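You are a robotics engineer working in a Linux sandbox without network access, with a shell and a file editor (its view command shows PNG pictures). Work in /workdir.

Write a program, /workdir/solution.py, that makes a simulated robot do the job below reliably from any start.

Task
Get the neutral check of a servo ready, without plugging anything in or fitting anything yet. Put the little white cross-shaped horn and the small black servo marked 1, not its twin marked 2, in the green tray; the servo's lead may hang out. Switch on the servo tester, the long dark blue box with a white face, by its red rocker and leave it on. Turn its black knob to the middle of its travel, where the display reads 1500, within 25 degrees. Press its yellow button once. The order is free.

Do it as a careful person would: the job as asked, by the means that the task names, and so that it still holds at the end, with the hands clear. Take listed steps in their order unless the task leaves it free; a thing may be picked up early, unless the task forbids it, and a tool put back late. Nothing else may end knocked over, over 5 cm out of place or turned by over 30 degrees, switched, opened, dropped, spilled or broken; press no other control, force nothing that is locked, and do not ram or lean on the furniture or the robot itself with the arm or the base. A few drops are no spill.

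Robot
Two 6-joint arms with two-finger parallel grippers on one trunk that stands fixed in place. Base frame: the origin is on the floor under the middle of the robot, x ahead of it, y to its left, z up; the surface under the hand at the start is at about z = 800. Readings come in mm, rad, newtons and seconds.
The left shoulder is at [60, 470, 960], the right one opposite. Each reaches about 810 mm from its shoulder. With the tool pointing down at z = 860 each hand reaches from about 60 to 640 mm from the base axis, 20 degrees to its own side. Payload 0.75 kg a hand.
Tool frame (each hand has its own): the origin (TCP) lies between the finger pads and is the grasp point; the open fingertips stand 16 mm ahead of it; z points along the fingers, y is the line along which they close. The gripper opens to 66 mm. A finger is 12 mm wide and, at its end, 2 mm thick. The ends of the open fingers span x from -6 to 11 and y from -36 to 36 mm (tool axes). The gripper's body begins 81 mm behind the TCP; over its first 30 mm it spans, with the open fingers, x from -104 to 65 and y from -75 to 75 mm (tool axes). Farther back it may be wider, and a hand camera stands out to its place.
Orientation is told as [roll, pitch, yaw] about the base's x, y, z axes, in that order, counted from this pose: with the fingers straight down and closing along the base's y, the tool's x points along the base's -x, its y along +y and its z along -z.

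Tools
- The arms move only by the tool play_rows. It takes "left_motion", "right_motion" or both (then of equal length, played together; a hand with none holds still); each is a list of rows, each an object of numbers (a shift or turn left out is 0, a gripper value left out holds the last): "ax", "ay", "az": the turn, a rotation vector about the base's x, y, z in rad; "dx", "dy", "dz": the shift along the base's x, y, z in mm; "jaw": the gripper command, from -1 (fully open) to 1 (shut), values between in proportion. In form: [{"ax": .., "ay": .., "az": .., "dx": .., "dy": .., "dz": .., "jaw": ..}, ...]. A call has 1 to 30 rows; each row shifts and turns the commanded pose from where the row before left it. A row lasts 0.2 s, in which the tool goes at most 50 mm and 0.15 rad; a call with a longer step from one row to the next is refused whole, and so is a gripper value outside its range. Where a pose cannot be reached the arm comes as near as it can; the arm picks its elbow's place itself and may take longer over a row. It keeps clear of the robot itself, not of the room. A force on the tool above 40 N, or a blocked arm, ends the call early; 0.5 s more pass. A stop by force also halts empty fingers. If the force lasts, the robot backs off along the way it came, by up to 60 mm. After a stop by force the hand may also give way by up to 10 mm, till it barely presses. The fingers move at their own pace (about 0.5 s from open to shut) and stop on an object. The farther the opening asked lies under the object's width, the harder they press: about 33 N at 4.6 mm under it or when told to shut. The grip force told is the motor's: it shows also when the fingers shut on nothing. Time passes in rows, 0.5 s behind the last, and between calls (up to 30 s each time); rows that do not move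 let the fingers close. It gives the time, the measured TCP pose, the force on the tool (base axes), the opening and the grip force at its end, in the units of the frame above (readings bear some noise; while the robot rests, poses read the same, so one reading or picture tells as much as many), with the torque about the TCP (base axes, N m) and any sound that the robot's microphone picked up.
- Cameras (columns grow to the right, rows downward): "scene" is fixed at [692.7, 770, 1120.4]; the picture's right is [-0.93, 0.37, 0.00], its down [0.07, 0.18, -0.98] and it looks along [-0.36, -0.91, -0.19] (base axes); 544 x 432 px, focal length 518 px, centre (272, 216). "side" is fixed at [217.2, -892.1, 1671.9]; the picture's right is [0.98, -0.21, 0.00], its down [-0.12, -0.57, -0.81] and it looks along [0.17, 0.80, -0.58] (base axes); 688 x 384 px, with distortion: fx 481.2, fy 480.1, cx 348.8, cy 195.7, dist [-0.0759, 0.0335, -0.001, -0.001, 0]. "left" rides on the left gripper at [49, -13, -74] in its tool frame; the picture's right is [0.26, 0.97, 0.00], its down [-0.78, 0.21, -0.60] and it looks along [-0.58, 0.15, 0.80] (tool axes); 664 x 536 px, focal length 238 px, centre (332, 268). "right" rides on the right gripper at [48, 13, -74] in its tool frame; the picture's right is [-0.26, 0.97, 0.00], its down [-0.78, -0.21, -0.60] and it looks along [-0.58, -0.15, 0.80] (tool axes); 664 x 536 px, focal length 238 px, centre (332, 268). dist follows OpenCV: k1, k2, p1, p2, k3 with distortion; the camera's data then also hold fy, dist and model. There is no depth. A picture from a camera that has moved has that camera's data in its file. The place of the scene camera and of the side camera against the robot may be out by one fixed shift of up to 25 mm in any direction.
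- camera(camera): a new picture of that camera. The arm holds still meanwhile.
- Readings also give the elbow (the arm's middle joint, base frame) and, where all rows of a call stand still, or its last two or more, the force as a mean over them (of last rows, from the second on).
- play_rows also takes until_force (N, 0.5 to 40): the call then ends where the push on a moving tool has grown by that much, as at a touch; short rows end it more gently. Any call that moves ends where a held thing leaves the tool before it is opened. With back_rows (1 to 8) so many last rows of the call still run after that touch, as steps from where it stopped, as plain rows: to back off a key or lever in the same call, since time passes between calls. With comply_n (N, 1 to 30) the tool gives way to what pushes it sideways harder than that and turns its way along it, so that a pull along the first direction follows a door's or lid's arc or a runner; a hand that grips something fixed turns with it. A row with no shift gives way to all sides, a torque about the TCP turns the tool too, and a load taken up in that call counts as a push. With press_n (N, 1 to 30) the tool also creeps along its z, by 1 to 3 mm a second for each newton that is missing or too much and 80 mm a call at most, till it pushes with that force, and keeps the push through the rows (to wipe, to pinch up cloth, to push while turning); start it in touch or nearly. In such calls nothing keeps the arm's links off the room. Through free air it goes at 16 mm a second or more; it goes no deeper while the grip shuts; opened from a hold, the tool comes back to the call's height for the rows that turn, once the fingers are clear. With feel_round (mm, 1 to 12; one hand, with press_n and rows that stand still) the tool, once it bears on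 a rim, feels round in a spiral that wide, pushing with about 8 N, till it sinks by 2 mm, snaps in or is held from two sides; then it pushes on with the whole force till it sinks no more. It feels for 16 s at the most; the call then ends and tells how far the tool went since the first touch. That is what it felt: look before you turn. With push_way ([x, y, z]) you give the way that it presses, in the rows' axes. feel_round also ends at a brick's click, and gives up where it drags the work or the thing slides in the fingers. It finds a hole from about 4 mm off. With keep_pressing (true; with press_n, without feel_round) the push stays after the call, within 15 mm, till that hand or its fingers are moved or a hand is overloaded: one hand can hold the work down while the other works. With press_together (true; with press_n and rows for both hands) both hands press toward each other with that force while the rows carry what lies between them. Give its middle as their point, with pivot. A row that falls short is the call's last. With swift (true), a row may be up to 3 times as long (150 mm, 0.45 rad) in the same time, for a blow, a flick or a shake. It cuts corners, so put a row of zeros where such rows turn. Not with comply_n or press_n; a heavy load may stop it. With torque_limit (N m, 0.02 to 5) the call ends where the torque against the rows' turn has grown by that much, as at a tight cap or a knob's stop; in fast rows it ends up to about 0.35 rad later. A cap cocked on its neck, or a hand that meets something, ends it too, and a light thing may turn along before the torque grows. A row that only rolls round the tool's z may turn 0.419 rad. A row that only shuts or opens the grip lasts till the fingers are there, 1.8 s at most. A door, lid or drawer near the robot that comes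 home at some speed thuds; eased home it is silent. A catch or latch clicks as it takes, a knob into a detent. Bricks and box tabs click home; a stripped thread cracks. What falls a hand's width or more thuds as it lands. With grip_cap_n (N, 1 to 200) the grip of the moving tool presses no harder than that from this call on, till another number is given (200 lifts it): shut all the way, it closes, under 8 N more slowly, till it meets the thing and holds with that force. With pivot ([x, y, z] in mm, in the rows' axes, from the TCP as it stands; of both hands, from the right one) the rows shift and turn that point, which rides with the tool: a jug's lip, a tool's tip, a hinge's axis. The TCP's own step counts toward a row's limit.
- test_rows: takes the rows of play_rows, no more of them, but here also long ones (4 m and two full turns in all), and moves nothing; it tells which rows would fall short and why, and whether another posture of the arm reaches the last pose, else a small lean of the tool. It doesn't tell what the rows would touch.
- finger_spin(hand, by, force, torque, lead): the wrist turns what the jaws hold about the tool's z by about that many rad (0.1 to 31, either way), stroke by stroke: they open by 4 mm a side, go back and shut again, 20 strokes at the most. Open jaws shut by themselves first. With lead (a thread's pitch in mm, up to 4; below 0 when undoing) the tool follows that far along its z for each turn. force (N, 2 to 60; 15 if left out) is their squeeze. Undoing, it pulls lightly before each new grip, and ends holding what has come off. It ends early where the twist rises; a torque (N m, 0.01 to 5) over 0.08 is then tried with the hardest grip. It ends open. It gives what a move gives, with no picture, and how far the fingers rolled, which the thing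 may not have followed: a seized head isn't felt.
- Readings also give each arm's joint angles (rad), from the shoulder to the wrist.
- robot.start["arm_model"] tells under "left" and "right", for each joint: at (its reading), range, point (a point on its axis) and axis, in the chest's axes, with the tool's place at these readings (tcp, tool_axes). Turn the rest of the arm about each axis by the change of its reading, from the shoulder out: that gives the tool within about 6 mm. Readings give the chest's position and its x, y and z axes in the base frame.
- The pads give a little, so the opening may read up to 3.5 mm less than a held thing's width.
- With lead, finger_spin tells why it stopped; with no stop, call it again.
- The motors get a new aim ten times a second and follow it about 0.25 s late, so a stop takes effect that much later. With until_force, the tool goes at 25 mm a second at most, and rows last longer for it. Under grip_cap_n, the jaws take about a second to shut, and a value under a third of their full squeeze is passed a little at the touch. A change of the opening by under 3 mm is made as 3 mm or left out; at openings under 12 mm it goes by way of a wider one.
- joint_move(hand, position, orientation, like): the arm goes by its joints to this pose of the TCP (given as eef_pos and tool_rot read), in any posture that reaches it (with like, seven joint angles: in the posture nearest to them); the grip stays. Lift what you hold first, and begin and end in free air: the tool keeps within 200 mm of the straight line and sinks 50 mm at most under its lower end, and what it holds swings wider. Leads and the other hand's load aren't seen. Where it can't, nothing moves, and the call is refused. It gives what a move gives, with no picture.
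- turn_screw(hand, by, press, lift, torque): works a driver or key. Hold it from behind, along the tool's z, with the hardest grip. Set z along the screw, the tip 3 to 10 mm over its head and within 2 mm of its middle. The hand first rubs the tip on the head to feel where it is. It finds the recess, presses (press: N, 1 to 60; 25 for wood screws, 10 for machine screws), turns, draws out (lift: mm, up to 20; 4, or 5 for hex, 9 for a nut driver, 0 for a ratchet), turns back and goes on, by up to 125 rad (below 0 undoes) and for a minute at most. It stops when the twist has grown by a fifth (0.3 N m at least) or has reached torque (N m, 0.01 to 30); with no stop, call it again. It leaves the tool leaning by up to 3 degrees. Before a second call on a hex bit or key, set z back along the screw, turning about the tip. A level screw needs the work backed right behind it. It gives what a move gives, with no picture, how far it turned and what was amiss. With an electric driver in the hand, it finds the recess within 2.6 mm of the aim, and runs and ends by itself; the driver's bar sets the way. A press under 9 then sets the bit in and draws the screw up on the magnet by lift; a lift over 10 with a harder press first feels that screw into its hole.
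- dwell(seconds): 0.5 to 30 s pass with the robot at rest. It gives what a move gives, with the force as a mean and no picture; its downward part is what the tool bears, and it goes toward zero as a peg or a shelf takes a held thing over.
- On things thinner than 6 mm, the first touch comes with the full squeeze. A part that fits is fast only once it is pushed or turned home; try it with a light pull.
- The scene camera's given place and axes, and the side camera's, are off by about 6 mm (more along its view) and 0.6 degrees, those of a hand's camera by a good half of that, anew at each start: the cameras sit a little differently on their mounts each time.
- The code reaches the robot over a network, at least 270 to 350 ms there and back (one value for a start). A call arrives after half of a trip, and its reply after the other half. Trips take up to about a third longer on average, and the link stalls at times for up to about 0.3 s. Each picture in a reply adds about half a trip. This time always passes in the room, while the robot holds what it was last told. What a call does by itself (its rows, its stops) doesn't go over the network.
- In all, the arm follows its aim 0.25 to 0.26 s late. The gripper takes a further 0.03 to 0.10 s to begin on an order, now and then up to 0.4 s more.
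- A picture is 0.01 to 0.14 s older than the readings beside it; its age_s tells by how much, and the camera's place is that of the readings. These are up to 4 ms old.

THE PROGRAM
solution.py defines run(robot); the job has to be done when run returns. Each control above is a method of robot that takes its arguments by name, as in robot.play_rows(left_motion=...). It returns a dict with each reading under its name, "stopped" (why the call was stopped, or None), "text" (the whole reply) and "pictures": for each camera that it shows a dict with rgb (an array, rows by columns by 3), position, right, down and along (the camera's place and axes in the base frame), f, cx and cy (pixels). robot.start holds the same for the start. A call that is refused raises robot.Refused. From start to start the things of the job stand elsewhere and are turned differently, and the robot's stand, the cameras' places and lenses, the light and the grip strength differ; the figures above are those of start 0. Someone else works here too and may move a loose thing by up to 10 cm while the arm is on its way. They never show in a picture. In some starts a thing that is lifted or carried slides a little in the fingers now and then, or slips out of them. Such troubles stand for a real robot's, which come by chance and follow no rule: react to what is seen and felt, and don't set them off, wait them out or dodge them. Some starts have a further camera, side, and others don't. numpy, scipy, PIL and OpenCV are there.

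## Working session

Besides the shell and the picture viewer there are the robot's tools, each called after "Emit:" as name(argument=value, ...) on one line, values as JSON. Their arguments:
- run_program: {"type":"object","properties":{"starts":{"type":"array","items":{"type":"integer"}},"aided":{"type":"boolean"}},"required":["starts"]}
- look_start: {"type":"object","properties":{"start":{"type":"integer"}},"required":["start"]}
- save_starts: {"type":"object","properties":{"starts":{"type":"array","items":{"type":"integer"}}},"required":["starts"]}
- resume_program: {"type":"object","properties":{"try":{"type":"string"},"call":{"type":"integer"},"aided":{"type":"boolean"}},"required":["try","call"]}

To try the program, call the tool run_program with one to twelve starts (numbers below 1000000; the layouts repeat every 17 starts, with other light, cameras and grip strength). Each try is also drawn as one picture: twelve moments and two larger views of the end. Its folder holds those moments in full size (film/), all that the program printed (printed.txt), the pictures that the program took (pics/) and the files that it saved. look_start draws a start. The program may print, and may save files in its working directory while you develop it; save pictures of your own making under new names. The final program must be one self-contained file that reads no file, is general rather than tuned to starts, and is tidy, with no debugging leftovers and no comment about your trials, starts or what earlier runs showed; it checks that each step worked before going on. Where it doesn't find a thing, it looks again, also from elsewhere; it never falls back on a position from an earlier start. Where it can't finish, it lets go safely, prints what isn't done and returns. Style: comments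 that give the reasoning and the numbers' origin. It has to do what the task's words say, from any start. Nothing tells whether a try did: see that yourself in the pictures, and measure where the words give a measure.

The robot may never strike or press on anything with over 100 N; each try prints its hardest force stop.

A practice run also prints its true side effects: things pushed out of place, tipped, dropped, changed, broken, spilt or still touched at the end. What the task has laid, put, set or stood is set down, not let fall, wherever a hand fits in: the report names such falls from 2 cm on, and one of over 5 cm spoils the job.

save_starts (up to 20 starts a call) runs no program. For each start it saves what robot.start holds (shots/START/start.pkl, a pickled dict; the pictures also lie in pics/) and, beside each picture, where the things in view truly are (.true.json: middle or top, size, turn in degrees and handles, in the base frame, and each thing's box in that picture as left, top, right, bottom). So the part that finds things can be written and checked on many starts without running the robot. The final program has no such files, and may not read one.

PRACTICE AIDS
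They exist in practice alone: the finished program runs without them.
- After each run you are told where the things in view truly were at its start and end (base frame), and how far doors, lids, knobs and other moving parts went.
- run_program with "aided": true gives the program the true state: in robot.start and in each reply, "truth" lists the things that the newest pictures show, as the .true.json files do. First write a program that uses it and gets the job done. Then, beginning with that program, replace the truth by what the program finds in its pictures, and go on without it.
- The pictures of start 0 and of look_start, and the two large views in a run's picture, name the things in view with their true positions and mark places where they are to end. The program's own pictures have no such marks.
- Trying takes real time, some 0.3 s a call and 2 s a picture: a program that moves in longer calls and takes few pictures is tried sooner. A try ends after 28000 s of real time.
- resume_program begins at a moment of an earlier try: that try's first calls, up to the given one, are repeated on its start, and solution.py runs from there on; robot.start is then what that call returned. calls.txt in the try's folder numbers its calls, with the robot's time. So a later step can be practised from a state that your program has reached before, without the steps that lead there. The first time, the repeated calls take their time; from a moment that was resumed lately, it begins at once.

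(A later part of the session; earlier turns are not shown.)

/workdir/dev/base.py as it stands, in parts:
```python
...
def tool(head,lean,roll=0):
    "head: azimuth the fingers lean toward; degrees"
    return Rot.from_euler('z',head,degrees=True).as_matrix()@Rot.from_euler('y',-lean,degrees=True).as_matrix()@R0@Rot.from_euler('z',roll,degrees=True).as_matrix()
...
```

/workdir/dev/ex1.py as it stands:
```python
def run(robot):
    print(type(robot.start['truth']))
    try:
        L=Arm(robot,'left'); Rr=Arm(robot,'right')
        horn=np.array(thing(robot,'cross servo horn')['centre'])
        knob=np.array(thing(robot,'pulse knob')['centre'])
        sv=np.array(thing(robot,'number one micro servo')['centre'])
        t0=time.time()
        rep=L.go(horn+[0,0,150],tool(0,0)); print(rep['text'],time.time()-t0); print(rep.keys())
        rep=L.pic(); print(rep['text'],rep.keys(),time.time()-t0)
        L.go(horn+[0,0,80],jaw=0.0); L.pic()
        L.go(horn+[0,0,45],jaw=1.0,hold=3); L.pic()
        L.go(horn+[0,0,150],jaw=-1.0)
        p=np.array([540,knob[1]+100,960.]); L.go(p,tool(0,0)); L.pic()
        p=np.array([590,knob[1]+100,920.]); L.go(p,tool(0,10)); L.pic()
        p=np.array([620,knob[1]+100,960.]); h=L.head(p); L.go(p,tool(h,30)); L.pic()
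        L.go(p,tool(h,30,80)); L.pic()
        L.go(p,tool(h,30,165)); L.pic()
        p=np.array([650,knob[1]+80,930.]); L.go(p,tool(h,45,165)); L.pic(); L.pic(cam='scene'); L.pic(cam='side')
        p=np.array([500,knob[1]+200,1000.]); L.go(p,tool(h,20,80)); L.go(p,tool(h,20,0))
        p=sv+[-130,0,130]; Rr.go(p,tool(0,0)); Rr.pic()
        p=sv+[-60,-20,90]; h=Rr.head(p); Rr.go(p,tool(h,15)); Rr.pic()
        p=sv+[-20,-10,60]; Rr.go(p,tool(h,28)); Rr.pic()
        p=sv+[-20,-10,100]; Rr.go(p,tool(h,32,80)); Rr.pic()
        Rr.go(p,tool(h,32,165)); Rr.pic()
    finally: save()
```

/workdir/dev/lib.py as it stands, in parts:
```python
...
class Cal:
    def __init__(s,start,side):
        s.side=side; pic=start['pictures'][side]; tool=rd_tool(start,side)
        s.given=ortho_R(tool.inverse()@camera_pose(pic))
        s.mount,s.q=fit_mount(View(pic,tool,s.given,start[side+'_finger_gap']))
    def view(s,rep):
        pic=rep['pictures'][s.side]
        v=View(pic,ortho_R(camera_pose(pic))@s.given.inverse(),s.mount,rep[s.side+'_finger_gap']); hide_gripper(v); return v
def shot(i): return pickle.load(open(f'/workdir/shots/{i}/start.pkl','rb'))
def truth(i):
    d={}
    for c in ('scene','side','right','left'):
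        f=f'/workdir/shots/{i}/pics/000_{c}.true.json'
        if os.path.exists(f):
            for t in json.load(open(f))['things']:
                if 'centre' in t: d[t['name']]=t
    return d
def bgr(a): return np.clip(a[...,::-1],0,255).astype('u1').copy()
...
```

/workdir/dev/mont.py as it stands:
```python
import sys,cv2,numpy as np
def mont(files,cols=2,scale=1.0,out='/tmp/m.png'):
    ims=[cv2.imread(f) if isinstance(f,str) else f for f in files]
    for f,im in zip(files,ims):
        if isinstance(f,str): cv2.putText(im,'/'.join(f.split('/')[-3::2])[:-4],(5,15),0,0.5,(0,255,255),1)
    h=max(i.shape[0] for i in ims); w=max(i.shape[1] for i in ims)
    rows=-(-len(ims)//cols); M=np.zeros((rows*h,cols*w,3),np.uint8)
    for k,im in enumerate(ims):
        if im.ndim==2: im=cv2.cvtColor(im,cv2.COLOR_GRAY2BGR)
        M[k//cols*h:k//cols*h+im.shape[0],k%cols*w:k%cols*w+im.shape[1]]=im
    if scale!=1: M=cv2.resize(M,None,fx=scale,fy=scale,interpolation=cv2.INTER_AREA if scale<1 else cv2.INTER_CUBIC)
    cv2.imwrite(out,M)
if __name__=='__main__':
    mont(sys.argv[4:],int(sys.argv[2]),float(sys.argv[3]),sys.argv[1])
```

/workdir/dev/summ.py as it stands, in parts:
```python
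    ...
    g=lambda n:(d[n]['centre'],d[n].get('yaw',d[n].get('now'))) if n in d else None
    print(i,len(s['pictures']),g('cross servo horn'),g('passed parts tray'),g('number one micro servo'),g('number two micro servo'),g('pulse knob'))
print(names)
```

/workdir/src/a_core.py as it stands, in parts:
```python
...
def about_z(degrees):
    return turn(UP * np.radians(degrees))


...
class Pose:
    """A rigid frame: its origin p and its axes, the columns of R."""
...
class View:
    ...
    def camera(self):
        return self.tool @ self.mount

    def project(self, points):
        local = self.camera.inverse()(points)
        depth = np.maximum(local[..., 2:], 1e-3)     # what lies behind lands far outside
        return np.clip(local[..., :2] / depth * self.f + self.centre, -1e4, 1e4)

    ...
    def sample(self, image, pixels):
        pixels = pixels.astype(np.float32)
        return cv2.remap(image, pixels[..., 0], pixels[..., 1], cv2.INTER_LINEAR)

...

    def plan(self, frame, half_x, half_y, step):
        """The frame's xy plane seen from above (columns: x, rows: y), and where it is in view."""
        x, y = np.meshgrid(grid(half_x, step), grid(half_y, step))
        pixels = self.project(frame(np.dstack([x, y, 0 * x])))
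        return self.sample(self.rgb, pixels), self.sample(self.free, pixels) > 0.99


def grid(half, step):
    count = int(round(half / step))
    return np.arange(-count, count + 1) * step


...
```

View /tmp/m.png

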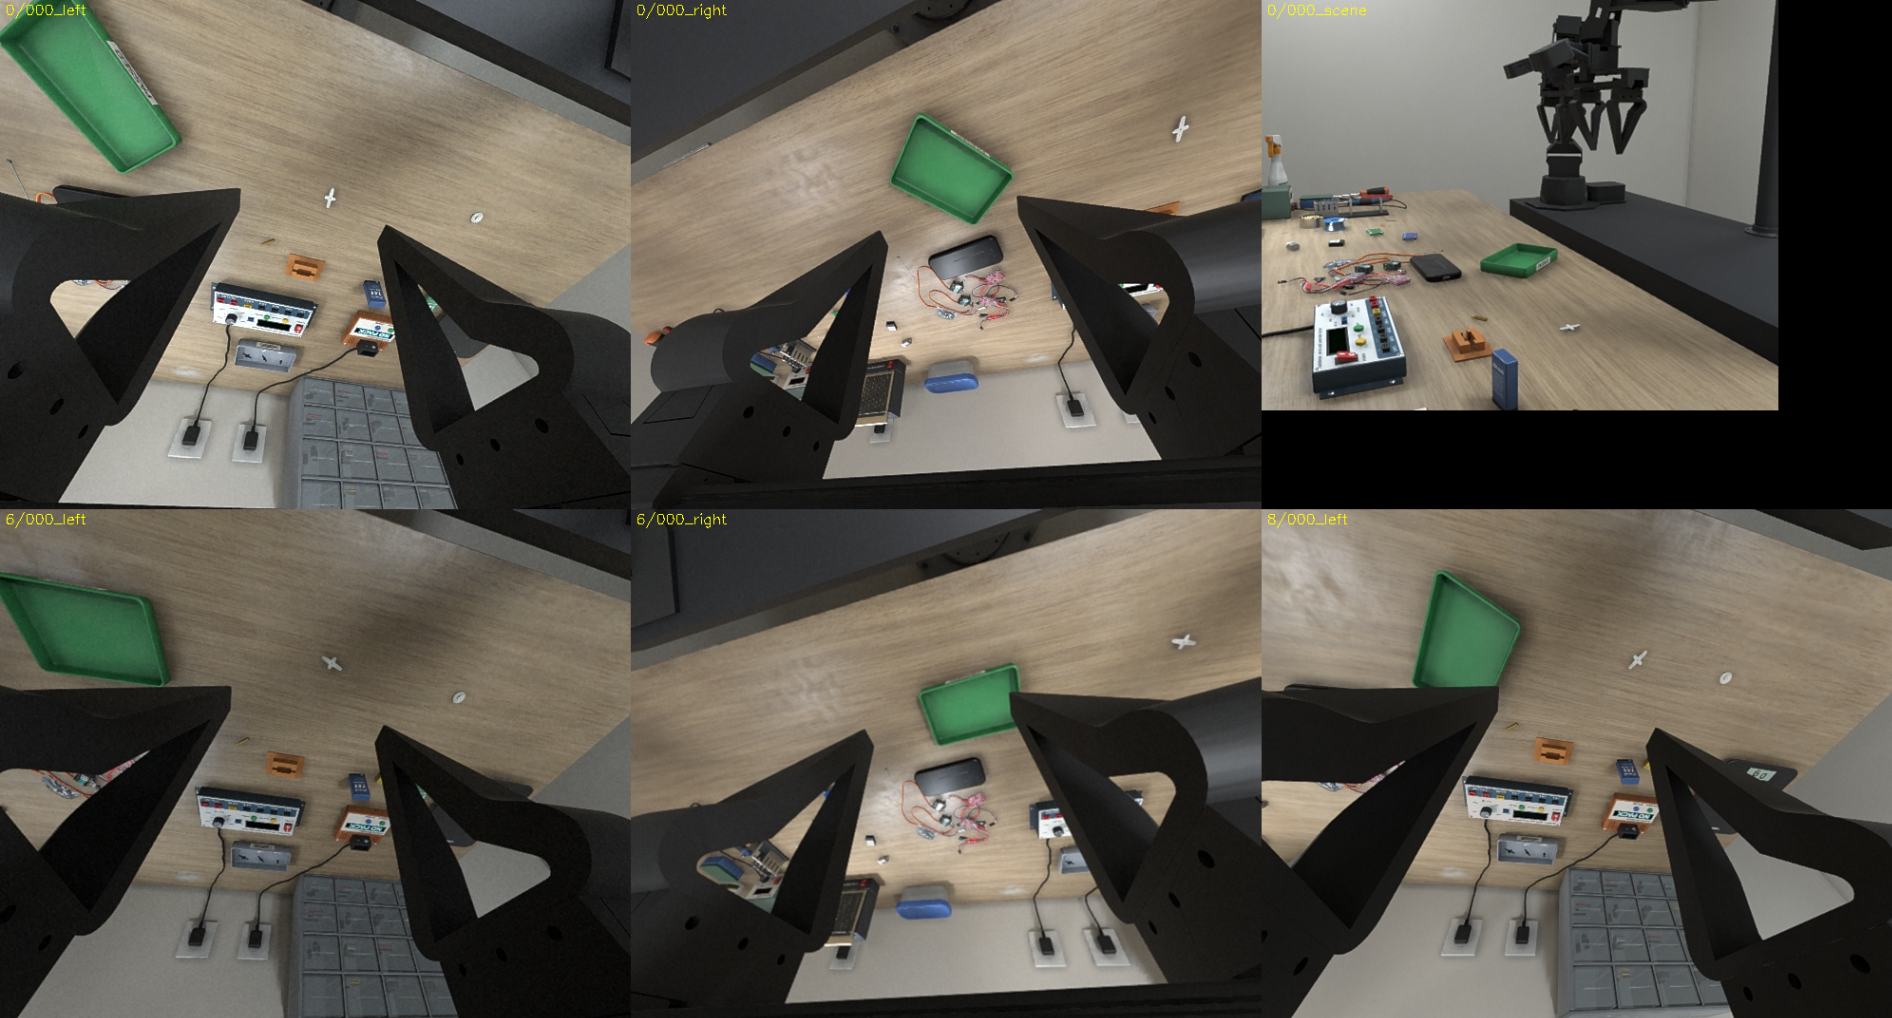

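View /tmp/m2.png

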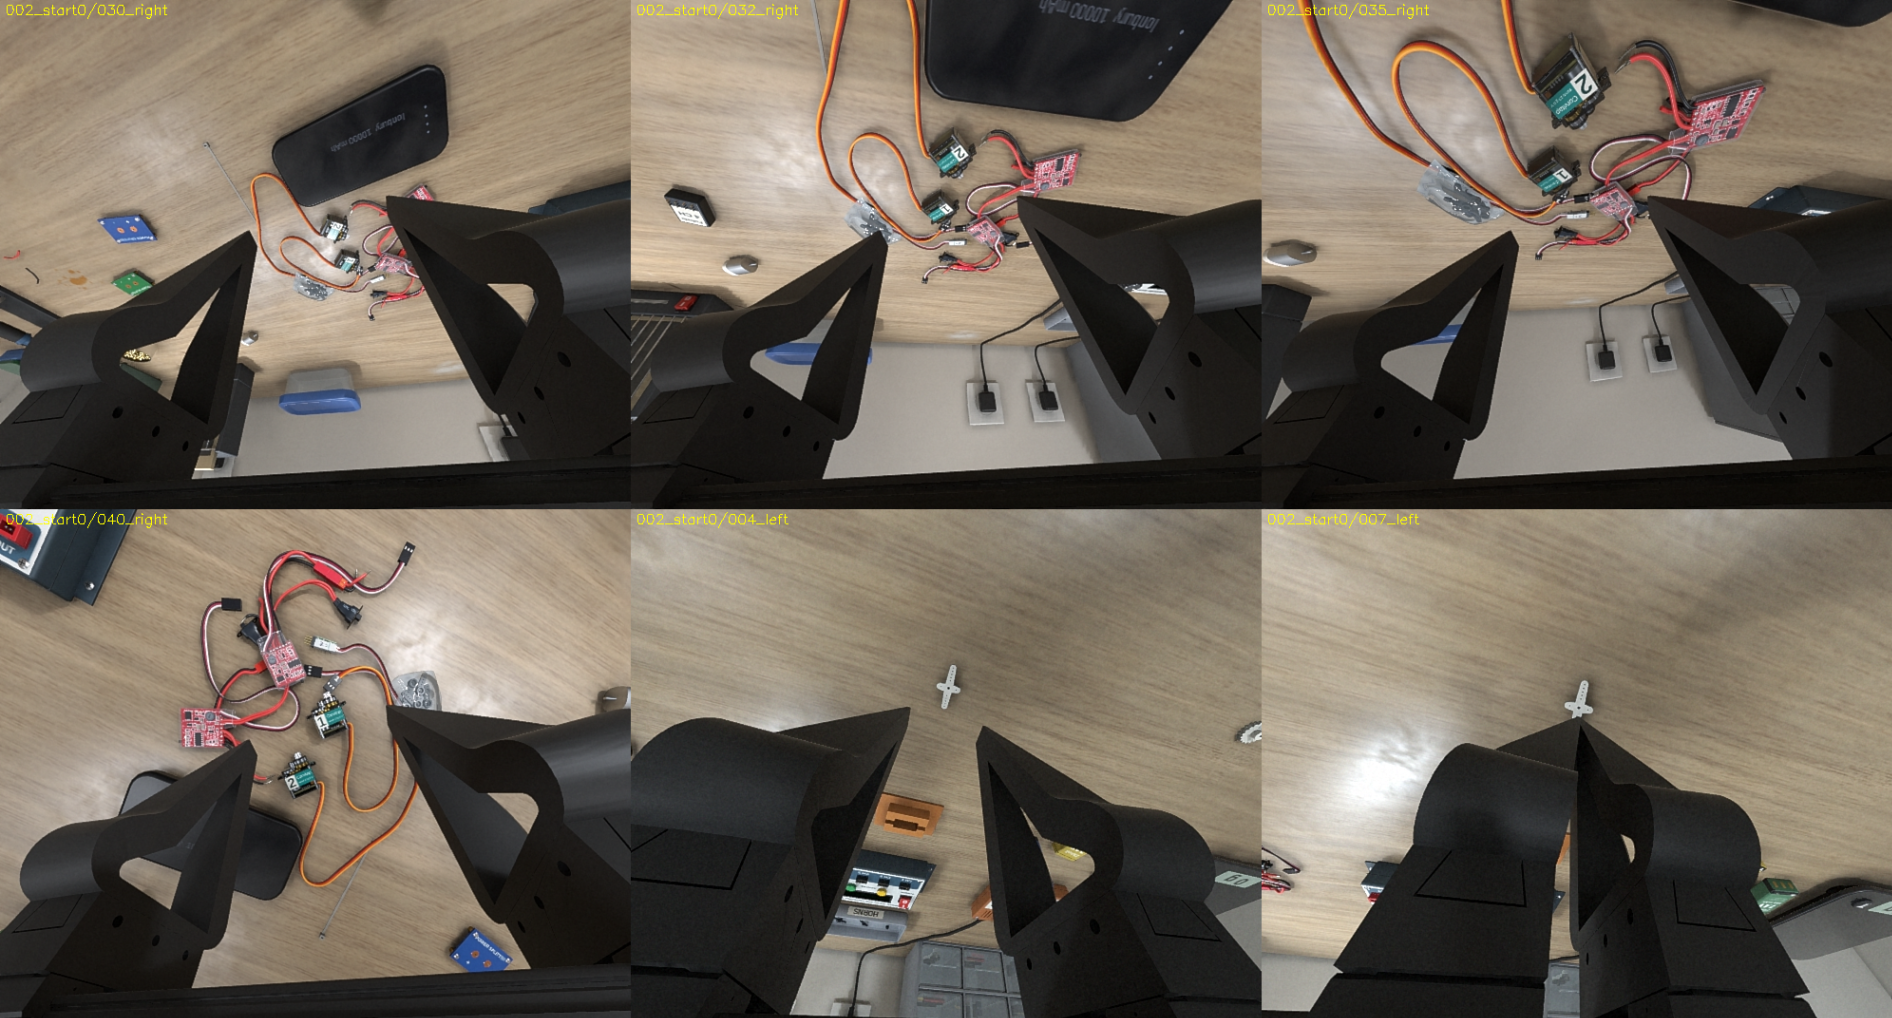

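```bash
cd /workdir && cat > dev/t12.py <<'EOF'
from lib import *
start,log=pickle.load(open('/workdir/runs/002_start0/log.pkl','rb'))
cal=Cal(start,'right'); ims=[]
for n,(name,kw,rep) in enumerate(log):
    if name!='camera' or 'right' not in rep['pictures']: continue
    v=cal.view(rep); print(n,v.camera.p,v.tool.p)
    for c in ([637,-150],[585,-152]):
        im,ok=v.plan(Pose([*c,812],about_z(-40)),30,30,0.15)
        im=bgr(im)[::-1].copy(); cv2.putText(im,f'{n}',(2,10),0,0.4,(0,255,255),1); ims.append(im)
mont(ims[-12:],4,1.0)
for i in range(17):
    t=truth(i); a=t['passed parts tray']; h=t['cross servo horn']; print(i,a['centre'],a.get('turn'),round(np.hypot(a['centre'][0]-60,a['centre'][1]+470)),h['centre'],h.get('turn'))
print(t['number one micro servo'],t['cross servo horn'])
EOF
cd dev && python3 t12.py
```

```text
Traceback (most recent call last):
  File "/workdir/dev/t12.py", line 2, in <module>
    start,log=pickle.load(open('/workdir/runs/002_start0/log.pkl','rb'))
    ^^^^^^^^^
ValueError: too many values to unpack (expected 2)
```

View /tmp/m.png

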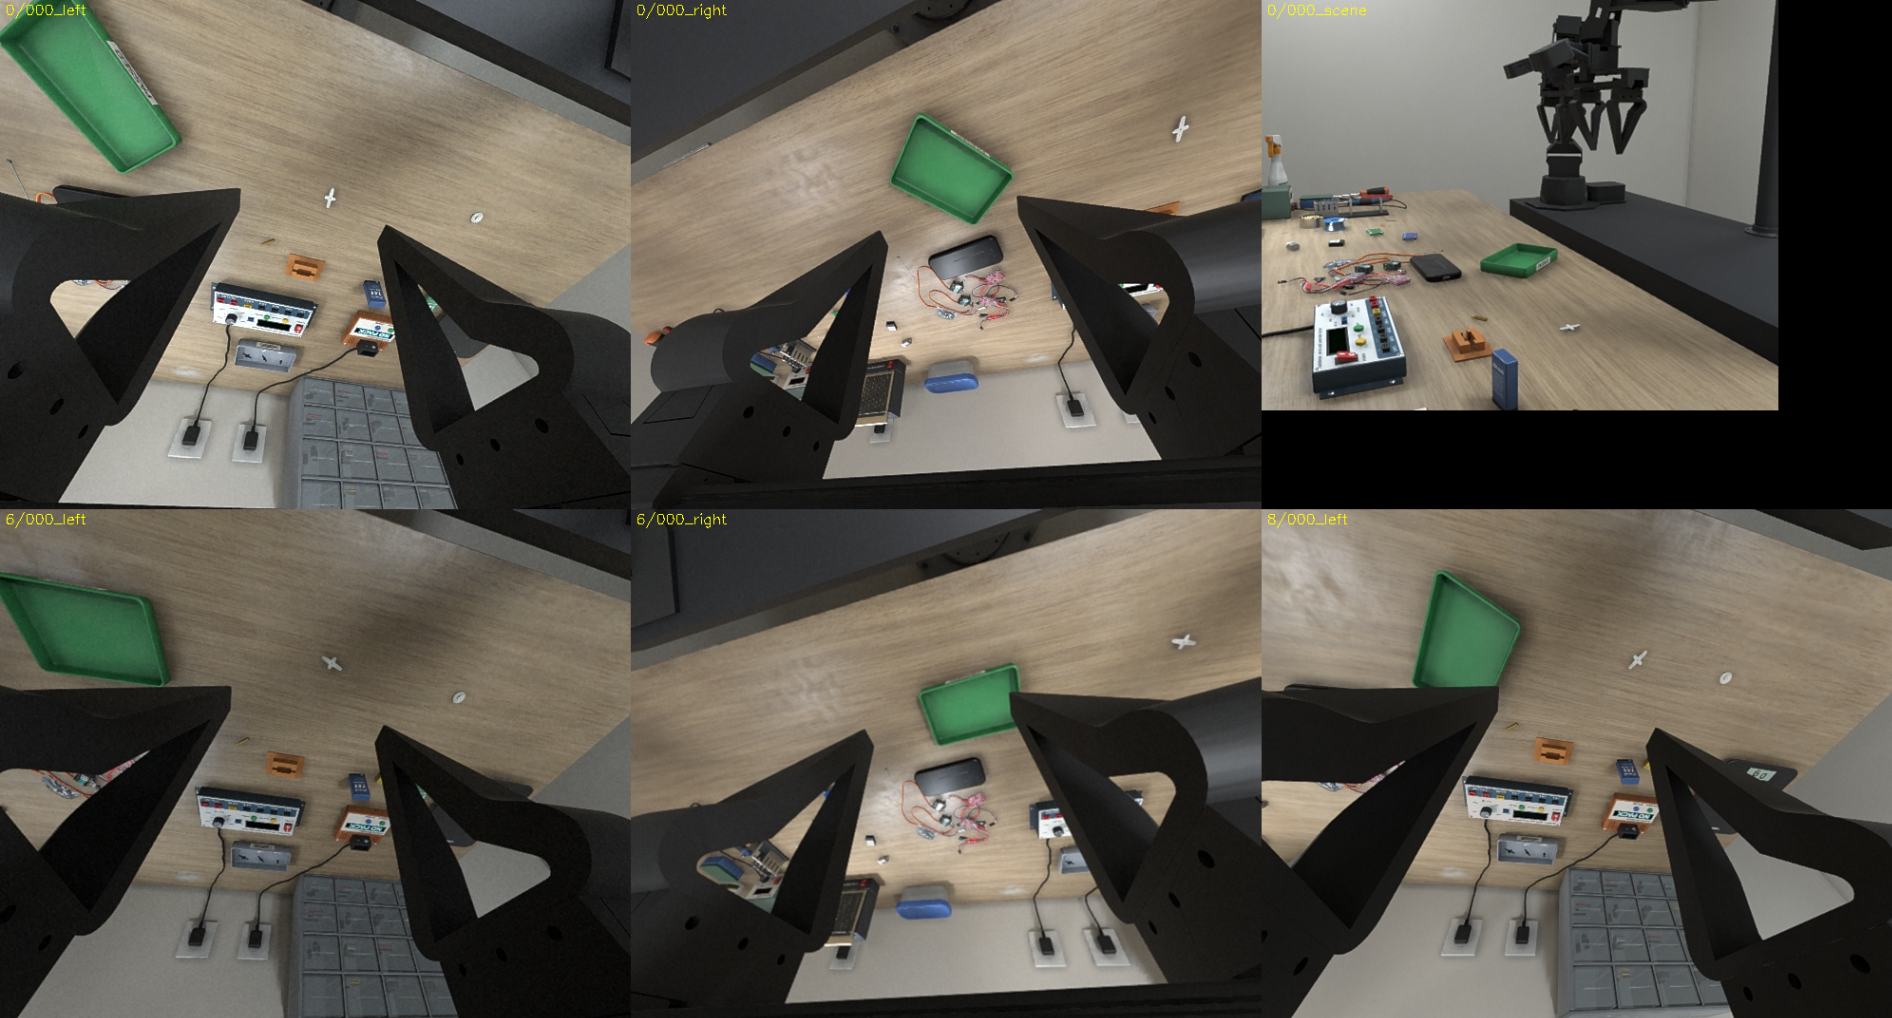

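```bash
cd /workdir && cat runs/002_start0/pics/035_right.json; cat > dev/t12.py <<'EOF'
from lib import *
start=shot(0)
cal=Cal(start,'right'); ims=[]
for f in sorted(glob.glob('/workdir/runs/002_start0/pics/0[34]*_right.png')):
    j=json.load(open(f[:-3]+'json')); j['rgb']=cv2.imread(f)[...,::-1]
    v=cal.view({'pictures':{'right':j},'right_finger_gap':66}); print(f[-14:],v.camera.p,v.tool.p)
    for c in ([637,-150],[585,-152]):
        im,ok=v.plan(Pose([*c,812],about_z(-40)),30,30,0.15)
        im=bgr(im)[::-1].copy(); cv2.putText(im,f[-14:],(2,10),0,0.4,(0,255,255),1); ims.append(im)
mont(ims[-12:],4,1.0)
for i in range(17):
    t=truth(i); a=t['passed parts tray']; h=t['cross servo horn']; print(i,a['centre'],a.get('turn'),round(np.hypot(a['centre'][0]-60,a['centre'][1]+470)),h['centre'],h.get('turn'))
print(t['number one micro servo'],t['cross servo horn'])
EOF
cd dev && python3 t12.py
```

```text
{"position": [541.1, -187.3, 914.7], "right": [-0.2937, 0.9462, 0.1355], "down": [0.4635, 0.0169, 0.886], "along": [0.836, 0.323, -0.4435], "f": 238.2, "cx": 332.0, "cy": 268.0, "age_s": 0.121}/030_right.png [ 449.11 -136.97 1017.47] [ 503.66 -149.52  937.66]
/032_right.png [ 505.66 -195.71  966.15] [ 575.   -168.88  903.1 ]
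/035_right.png [ 535.35 -191.73  917.63] [ 615.22 -158.74  872.52]
/037_right.png [ 553.04 -133.75  950.98] [ 613.41 -164.43  880.85]
/040_right.png [ 617.19 -154.25  982.7 ] [ 609.58 -162.96  885.9 ]
0 [345.0, -86.0, 811.0] None 478 [388.0, 211.0, 802.0] None
1 [284.0, -12.0, 811.0] None 510 [353.0, 277.0, 802.0] None
2 [391.0, 155.0, 811.0] None 707 [357.0, 270.0, 802.0] None
3 [389.0, 119.0, 811.0] None 675 [373.0, 250.0, 802.0] None
4 [330.0, 45.0, 811.0] None 581 [444.0, 189.0, 802.0] None
5 [351.0, 6.0, 811.0] None 558 [343.0, 150.0, 802.0] None
6 [372.0, -94.0, 811.0] None 489 [343.0, 199.0, 802.0] None
7 [329.0, -41.0, 811.0] None 506 [360.0, 106.0, 802.0] None
8 [393.0, 120.0, 811.0] None 677 [353.0, 356.0, 802.0] None
9 [304.0, 130.0, 811.0] None 648 [396.0, 291.0, 802.0] None
10 [370.0, -15.0, 811.0] None 551 [355.0, 317.0, 802.0] None
11 [363.0, -27.0, 811.0] None 537 [406.0, 276.0, 802.0] None
12 [298.0, 23.0, 811.0] None 547 [298.0, 275.0, 802.0] None
13 [281.0, 91.0, 811.0] None 603 [264.0, 217.0, 802.0] None
14 [323.0, 68.0, 811.0] None 599 [285.0, 216.0, 802.0] None
15 [302.0, 25.0, 811.0] None 551 [415.0, 64.0, 802.0] None
16 [374.0, 64.0, 811.0] None 619 [300.0, 238.0, 802.0] None
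{'name': 'number one micro servo', 'centre': [637.0, -150.0, 806.0], 'size': [32.0, 12.0, 28.0], 'yaw': -40.0, 'tilt': 90, 'foot_top_z': [800.0, 812.0]} {'name': 'cross servo horn', 'centre': [300.0, 238.0, 802.0], 'size': [32.0, 17.0, 4.0], 'yaw': 154.0, 'tilt': 0, 'foot_top_z': [800.0, 804.0], 'box': [365, 127, 381, 147]}
```

View /tmp/m.png

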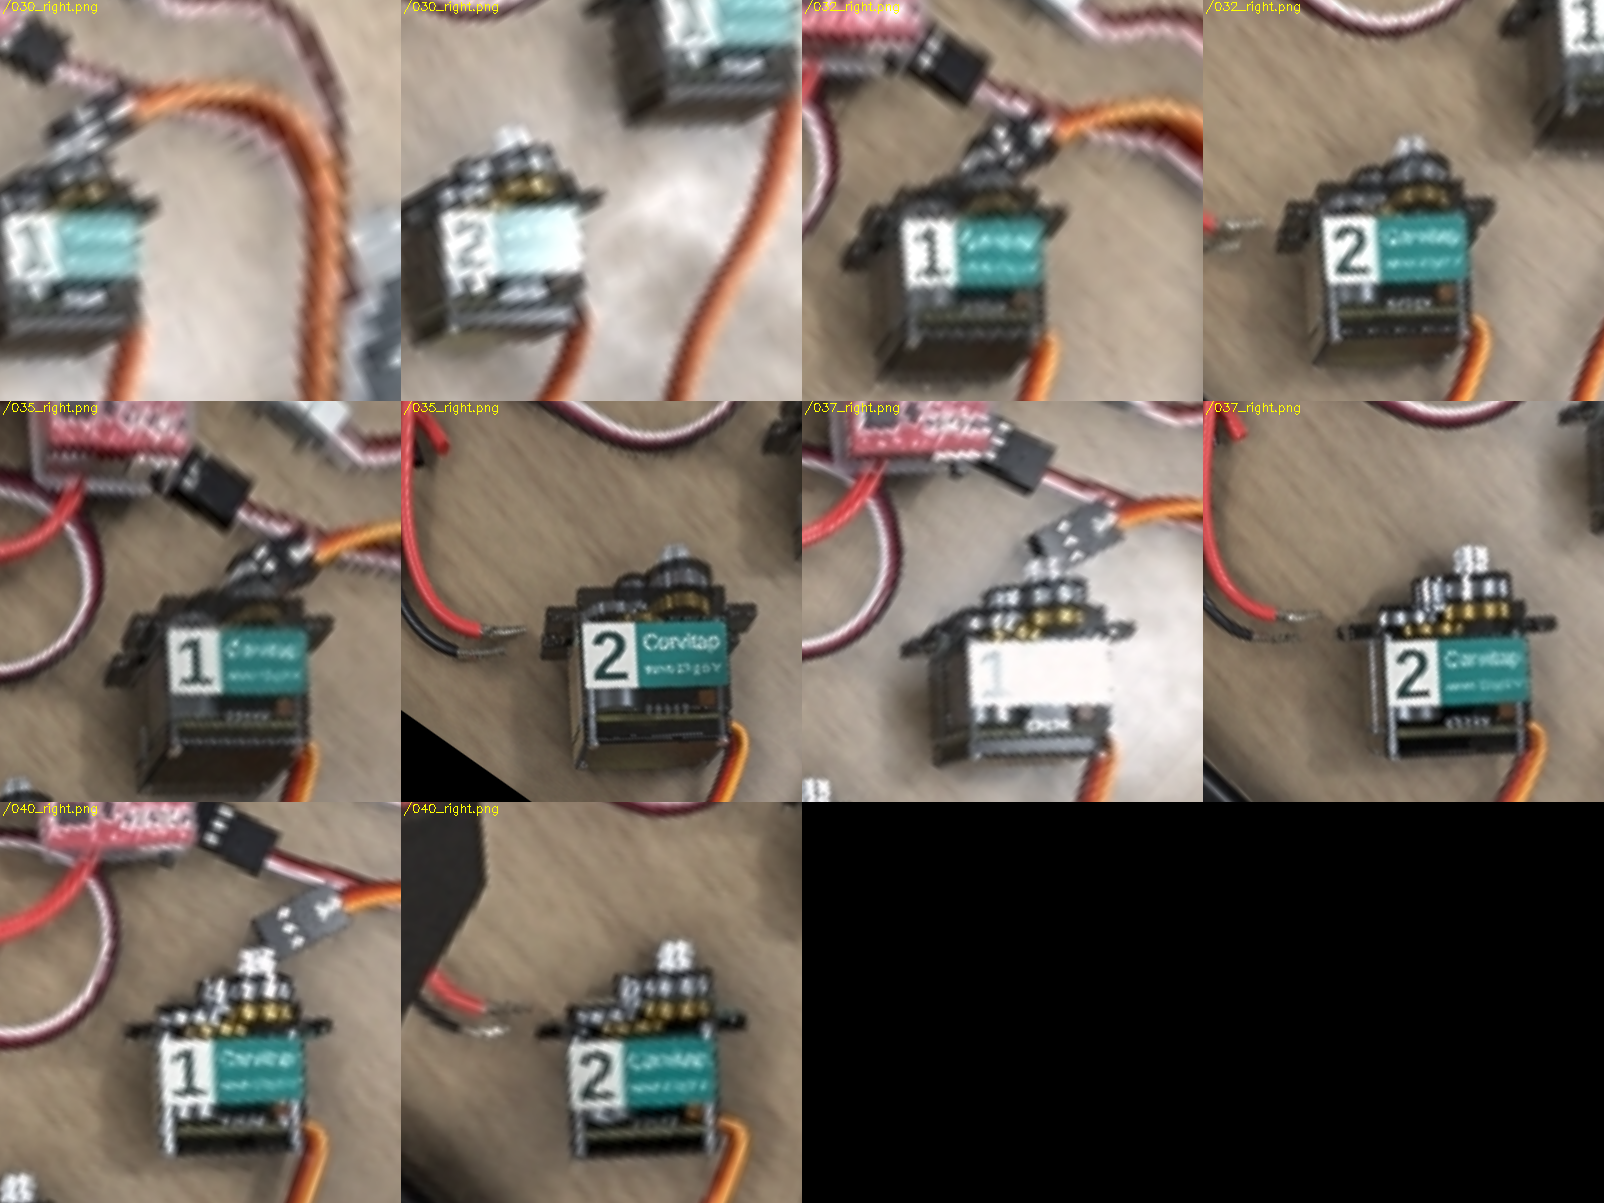

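```bash
cd /workdir && python3 - <<'EOF'
import re
s=open('src/a_core.py').read()
s=s.replace('''    def plan(self, frame, half_x, half_y, step):
        """The frame's xy plane seen from above (columns: x, rows: y), and where it is in view."""
        x, y = np.meshgrid(grid(half_x, step), grid(half_y, step))
        pixels = self.project(frame(np.dstack([x, y, 0 * x])))
        return self.sample(self.rgb, pixels), self.sample(self.free, pixels) > 0.99
''','''    def plan(self, frame, half_x, half_y, step, image=None):
        """The frame's xy plane seen from above (columns: x, rows: y), and where it is in view."""
        x, y = np.meshgrid(grid(half_x, step), grid(half_y, step))
        pixels = self.project(frame(np.dstack([x, y, 0 * x])))
        image = self.rgb if image is None else image
        return self.sample(image, pixels), self.sample(self.free, pixels) > 0.99
''')
open('src/a_core.py','w').write(s)
EOF
cat > dev/t13.py <<'EOF'
from lib import *
ims=[]
for i in (0,1,5,7,10,11):
    s=shot(i); t=truth(i); a=t['passed parts tray']
    v=Cal(s,'right').view(s)
    im,ok=v.plan(Pose([*a['centre'][:2],822],about_z(a['yaw'])),110,80,0.4); ims.append(bgr(im)[::-1].copy())
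start=shot(0); cal=Cal(start,'left'); h=truth(0)['cross servo horn']
for f in sorted(glob.glob('/workdir/runs/002_start0/pics/00[2-9]_left.png')):
    j=json.load(open(f[:-3]+'json')); j['rgb']=cv2.imread(f)[...,::-1]
    v=cal.view({'pictures':{'left':j},'left_finger_gap':66}); print(f[-14:],v.camera.p,v.tool.p)
    im,ok=v.plan(Pose([*h['centre'][:2],803],about_z(h['yaw'])),27.5,20,0.1); ims.append(bgr(im)[::-1].copy())
mont(ims,3,1.0)
EOF
cd dev && python3 t13.py
```

```text
s/002_left.png [ 335.14  200.18 1033.25] [386.29 210.76 957.78]
s/004_left.png [334.93 200.98 963.55] [386.28 211.64 888.22]
s/007_left.png [335.95 200.46 928.96] [386.9  211.49 853.43]
```

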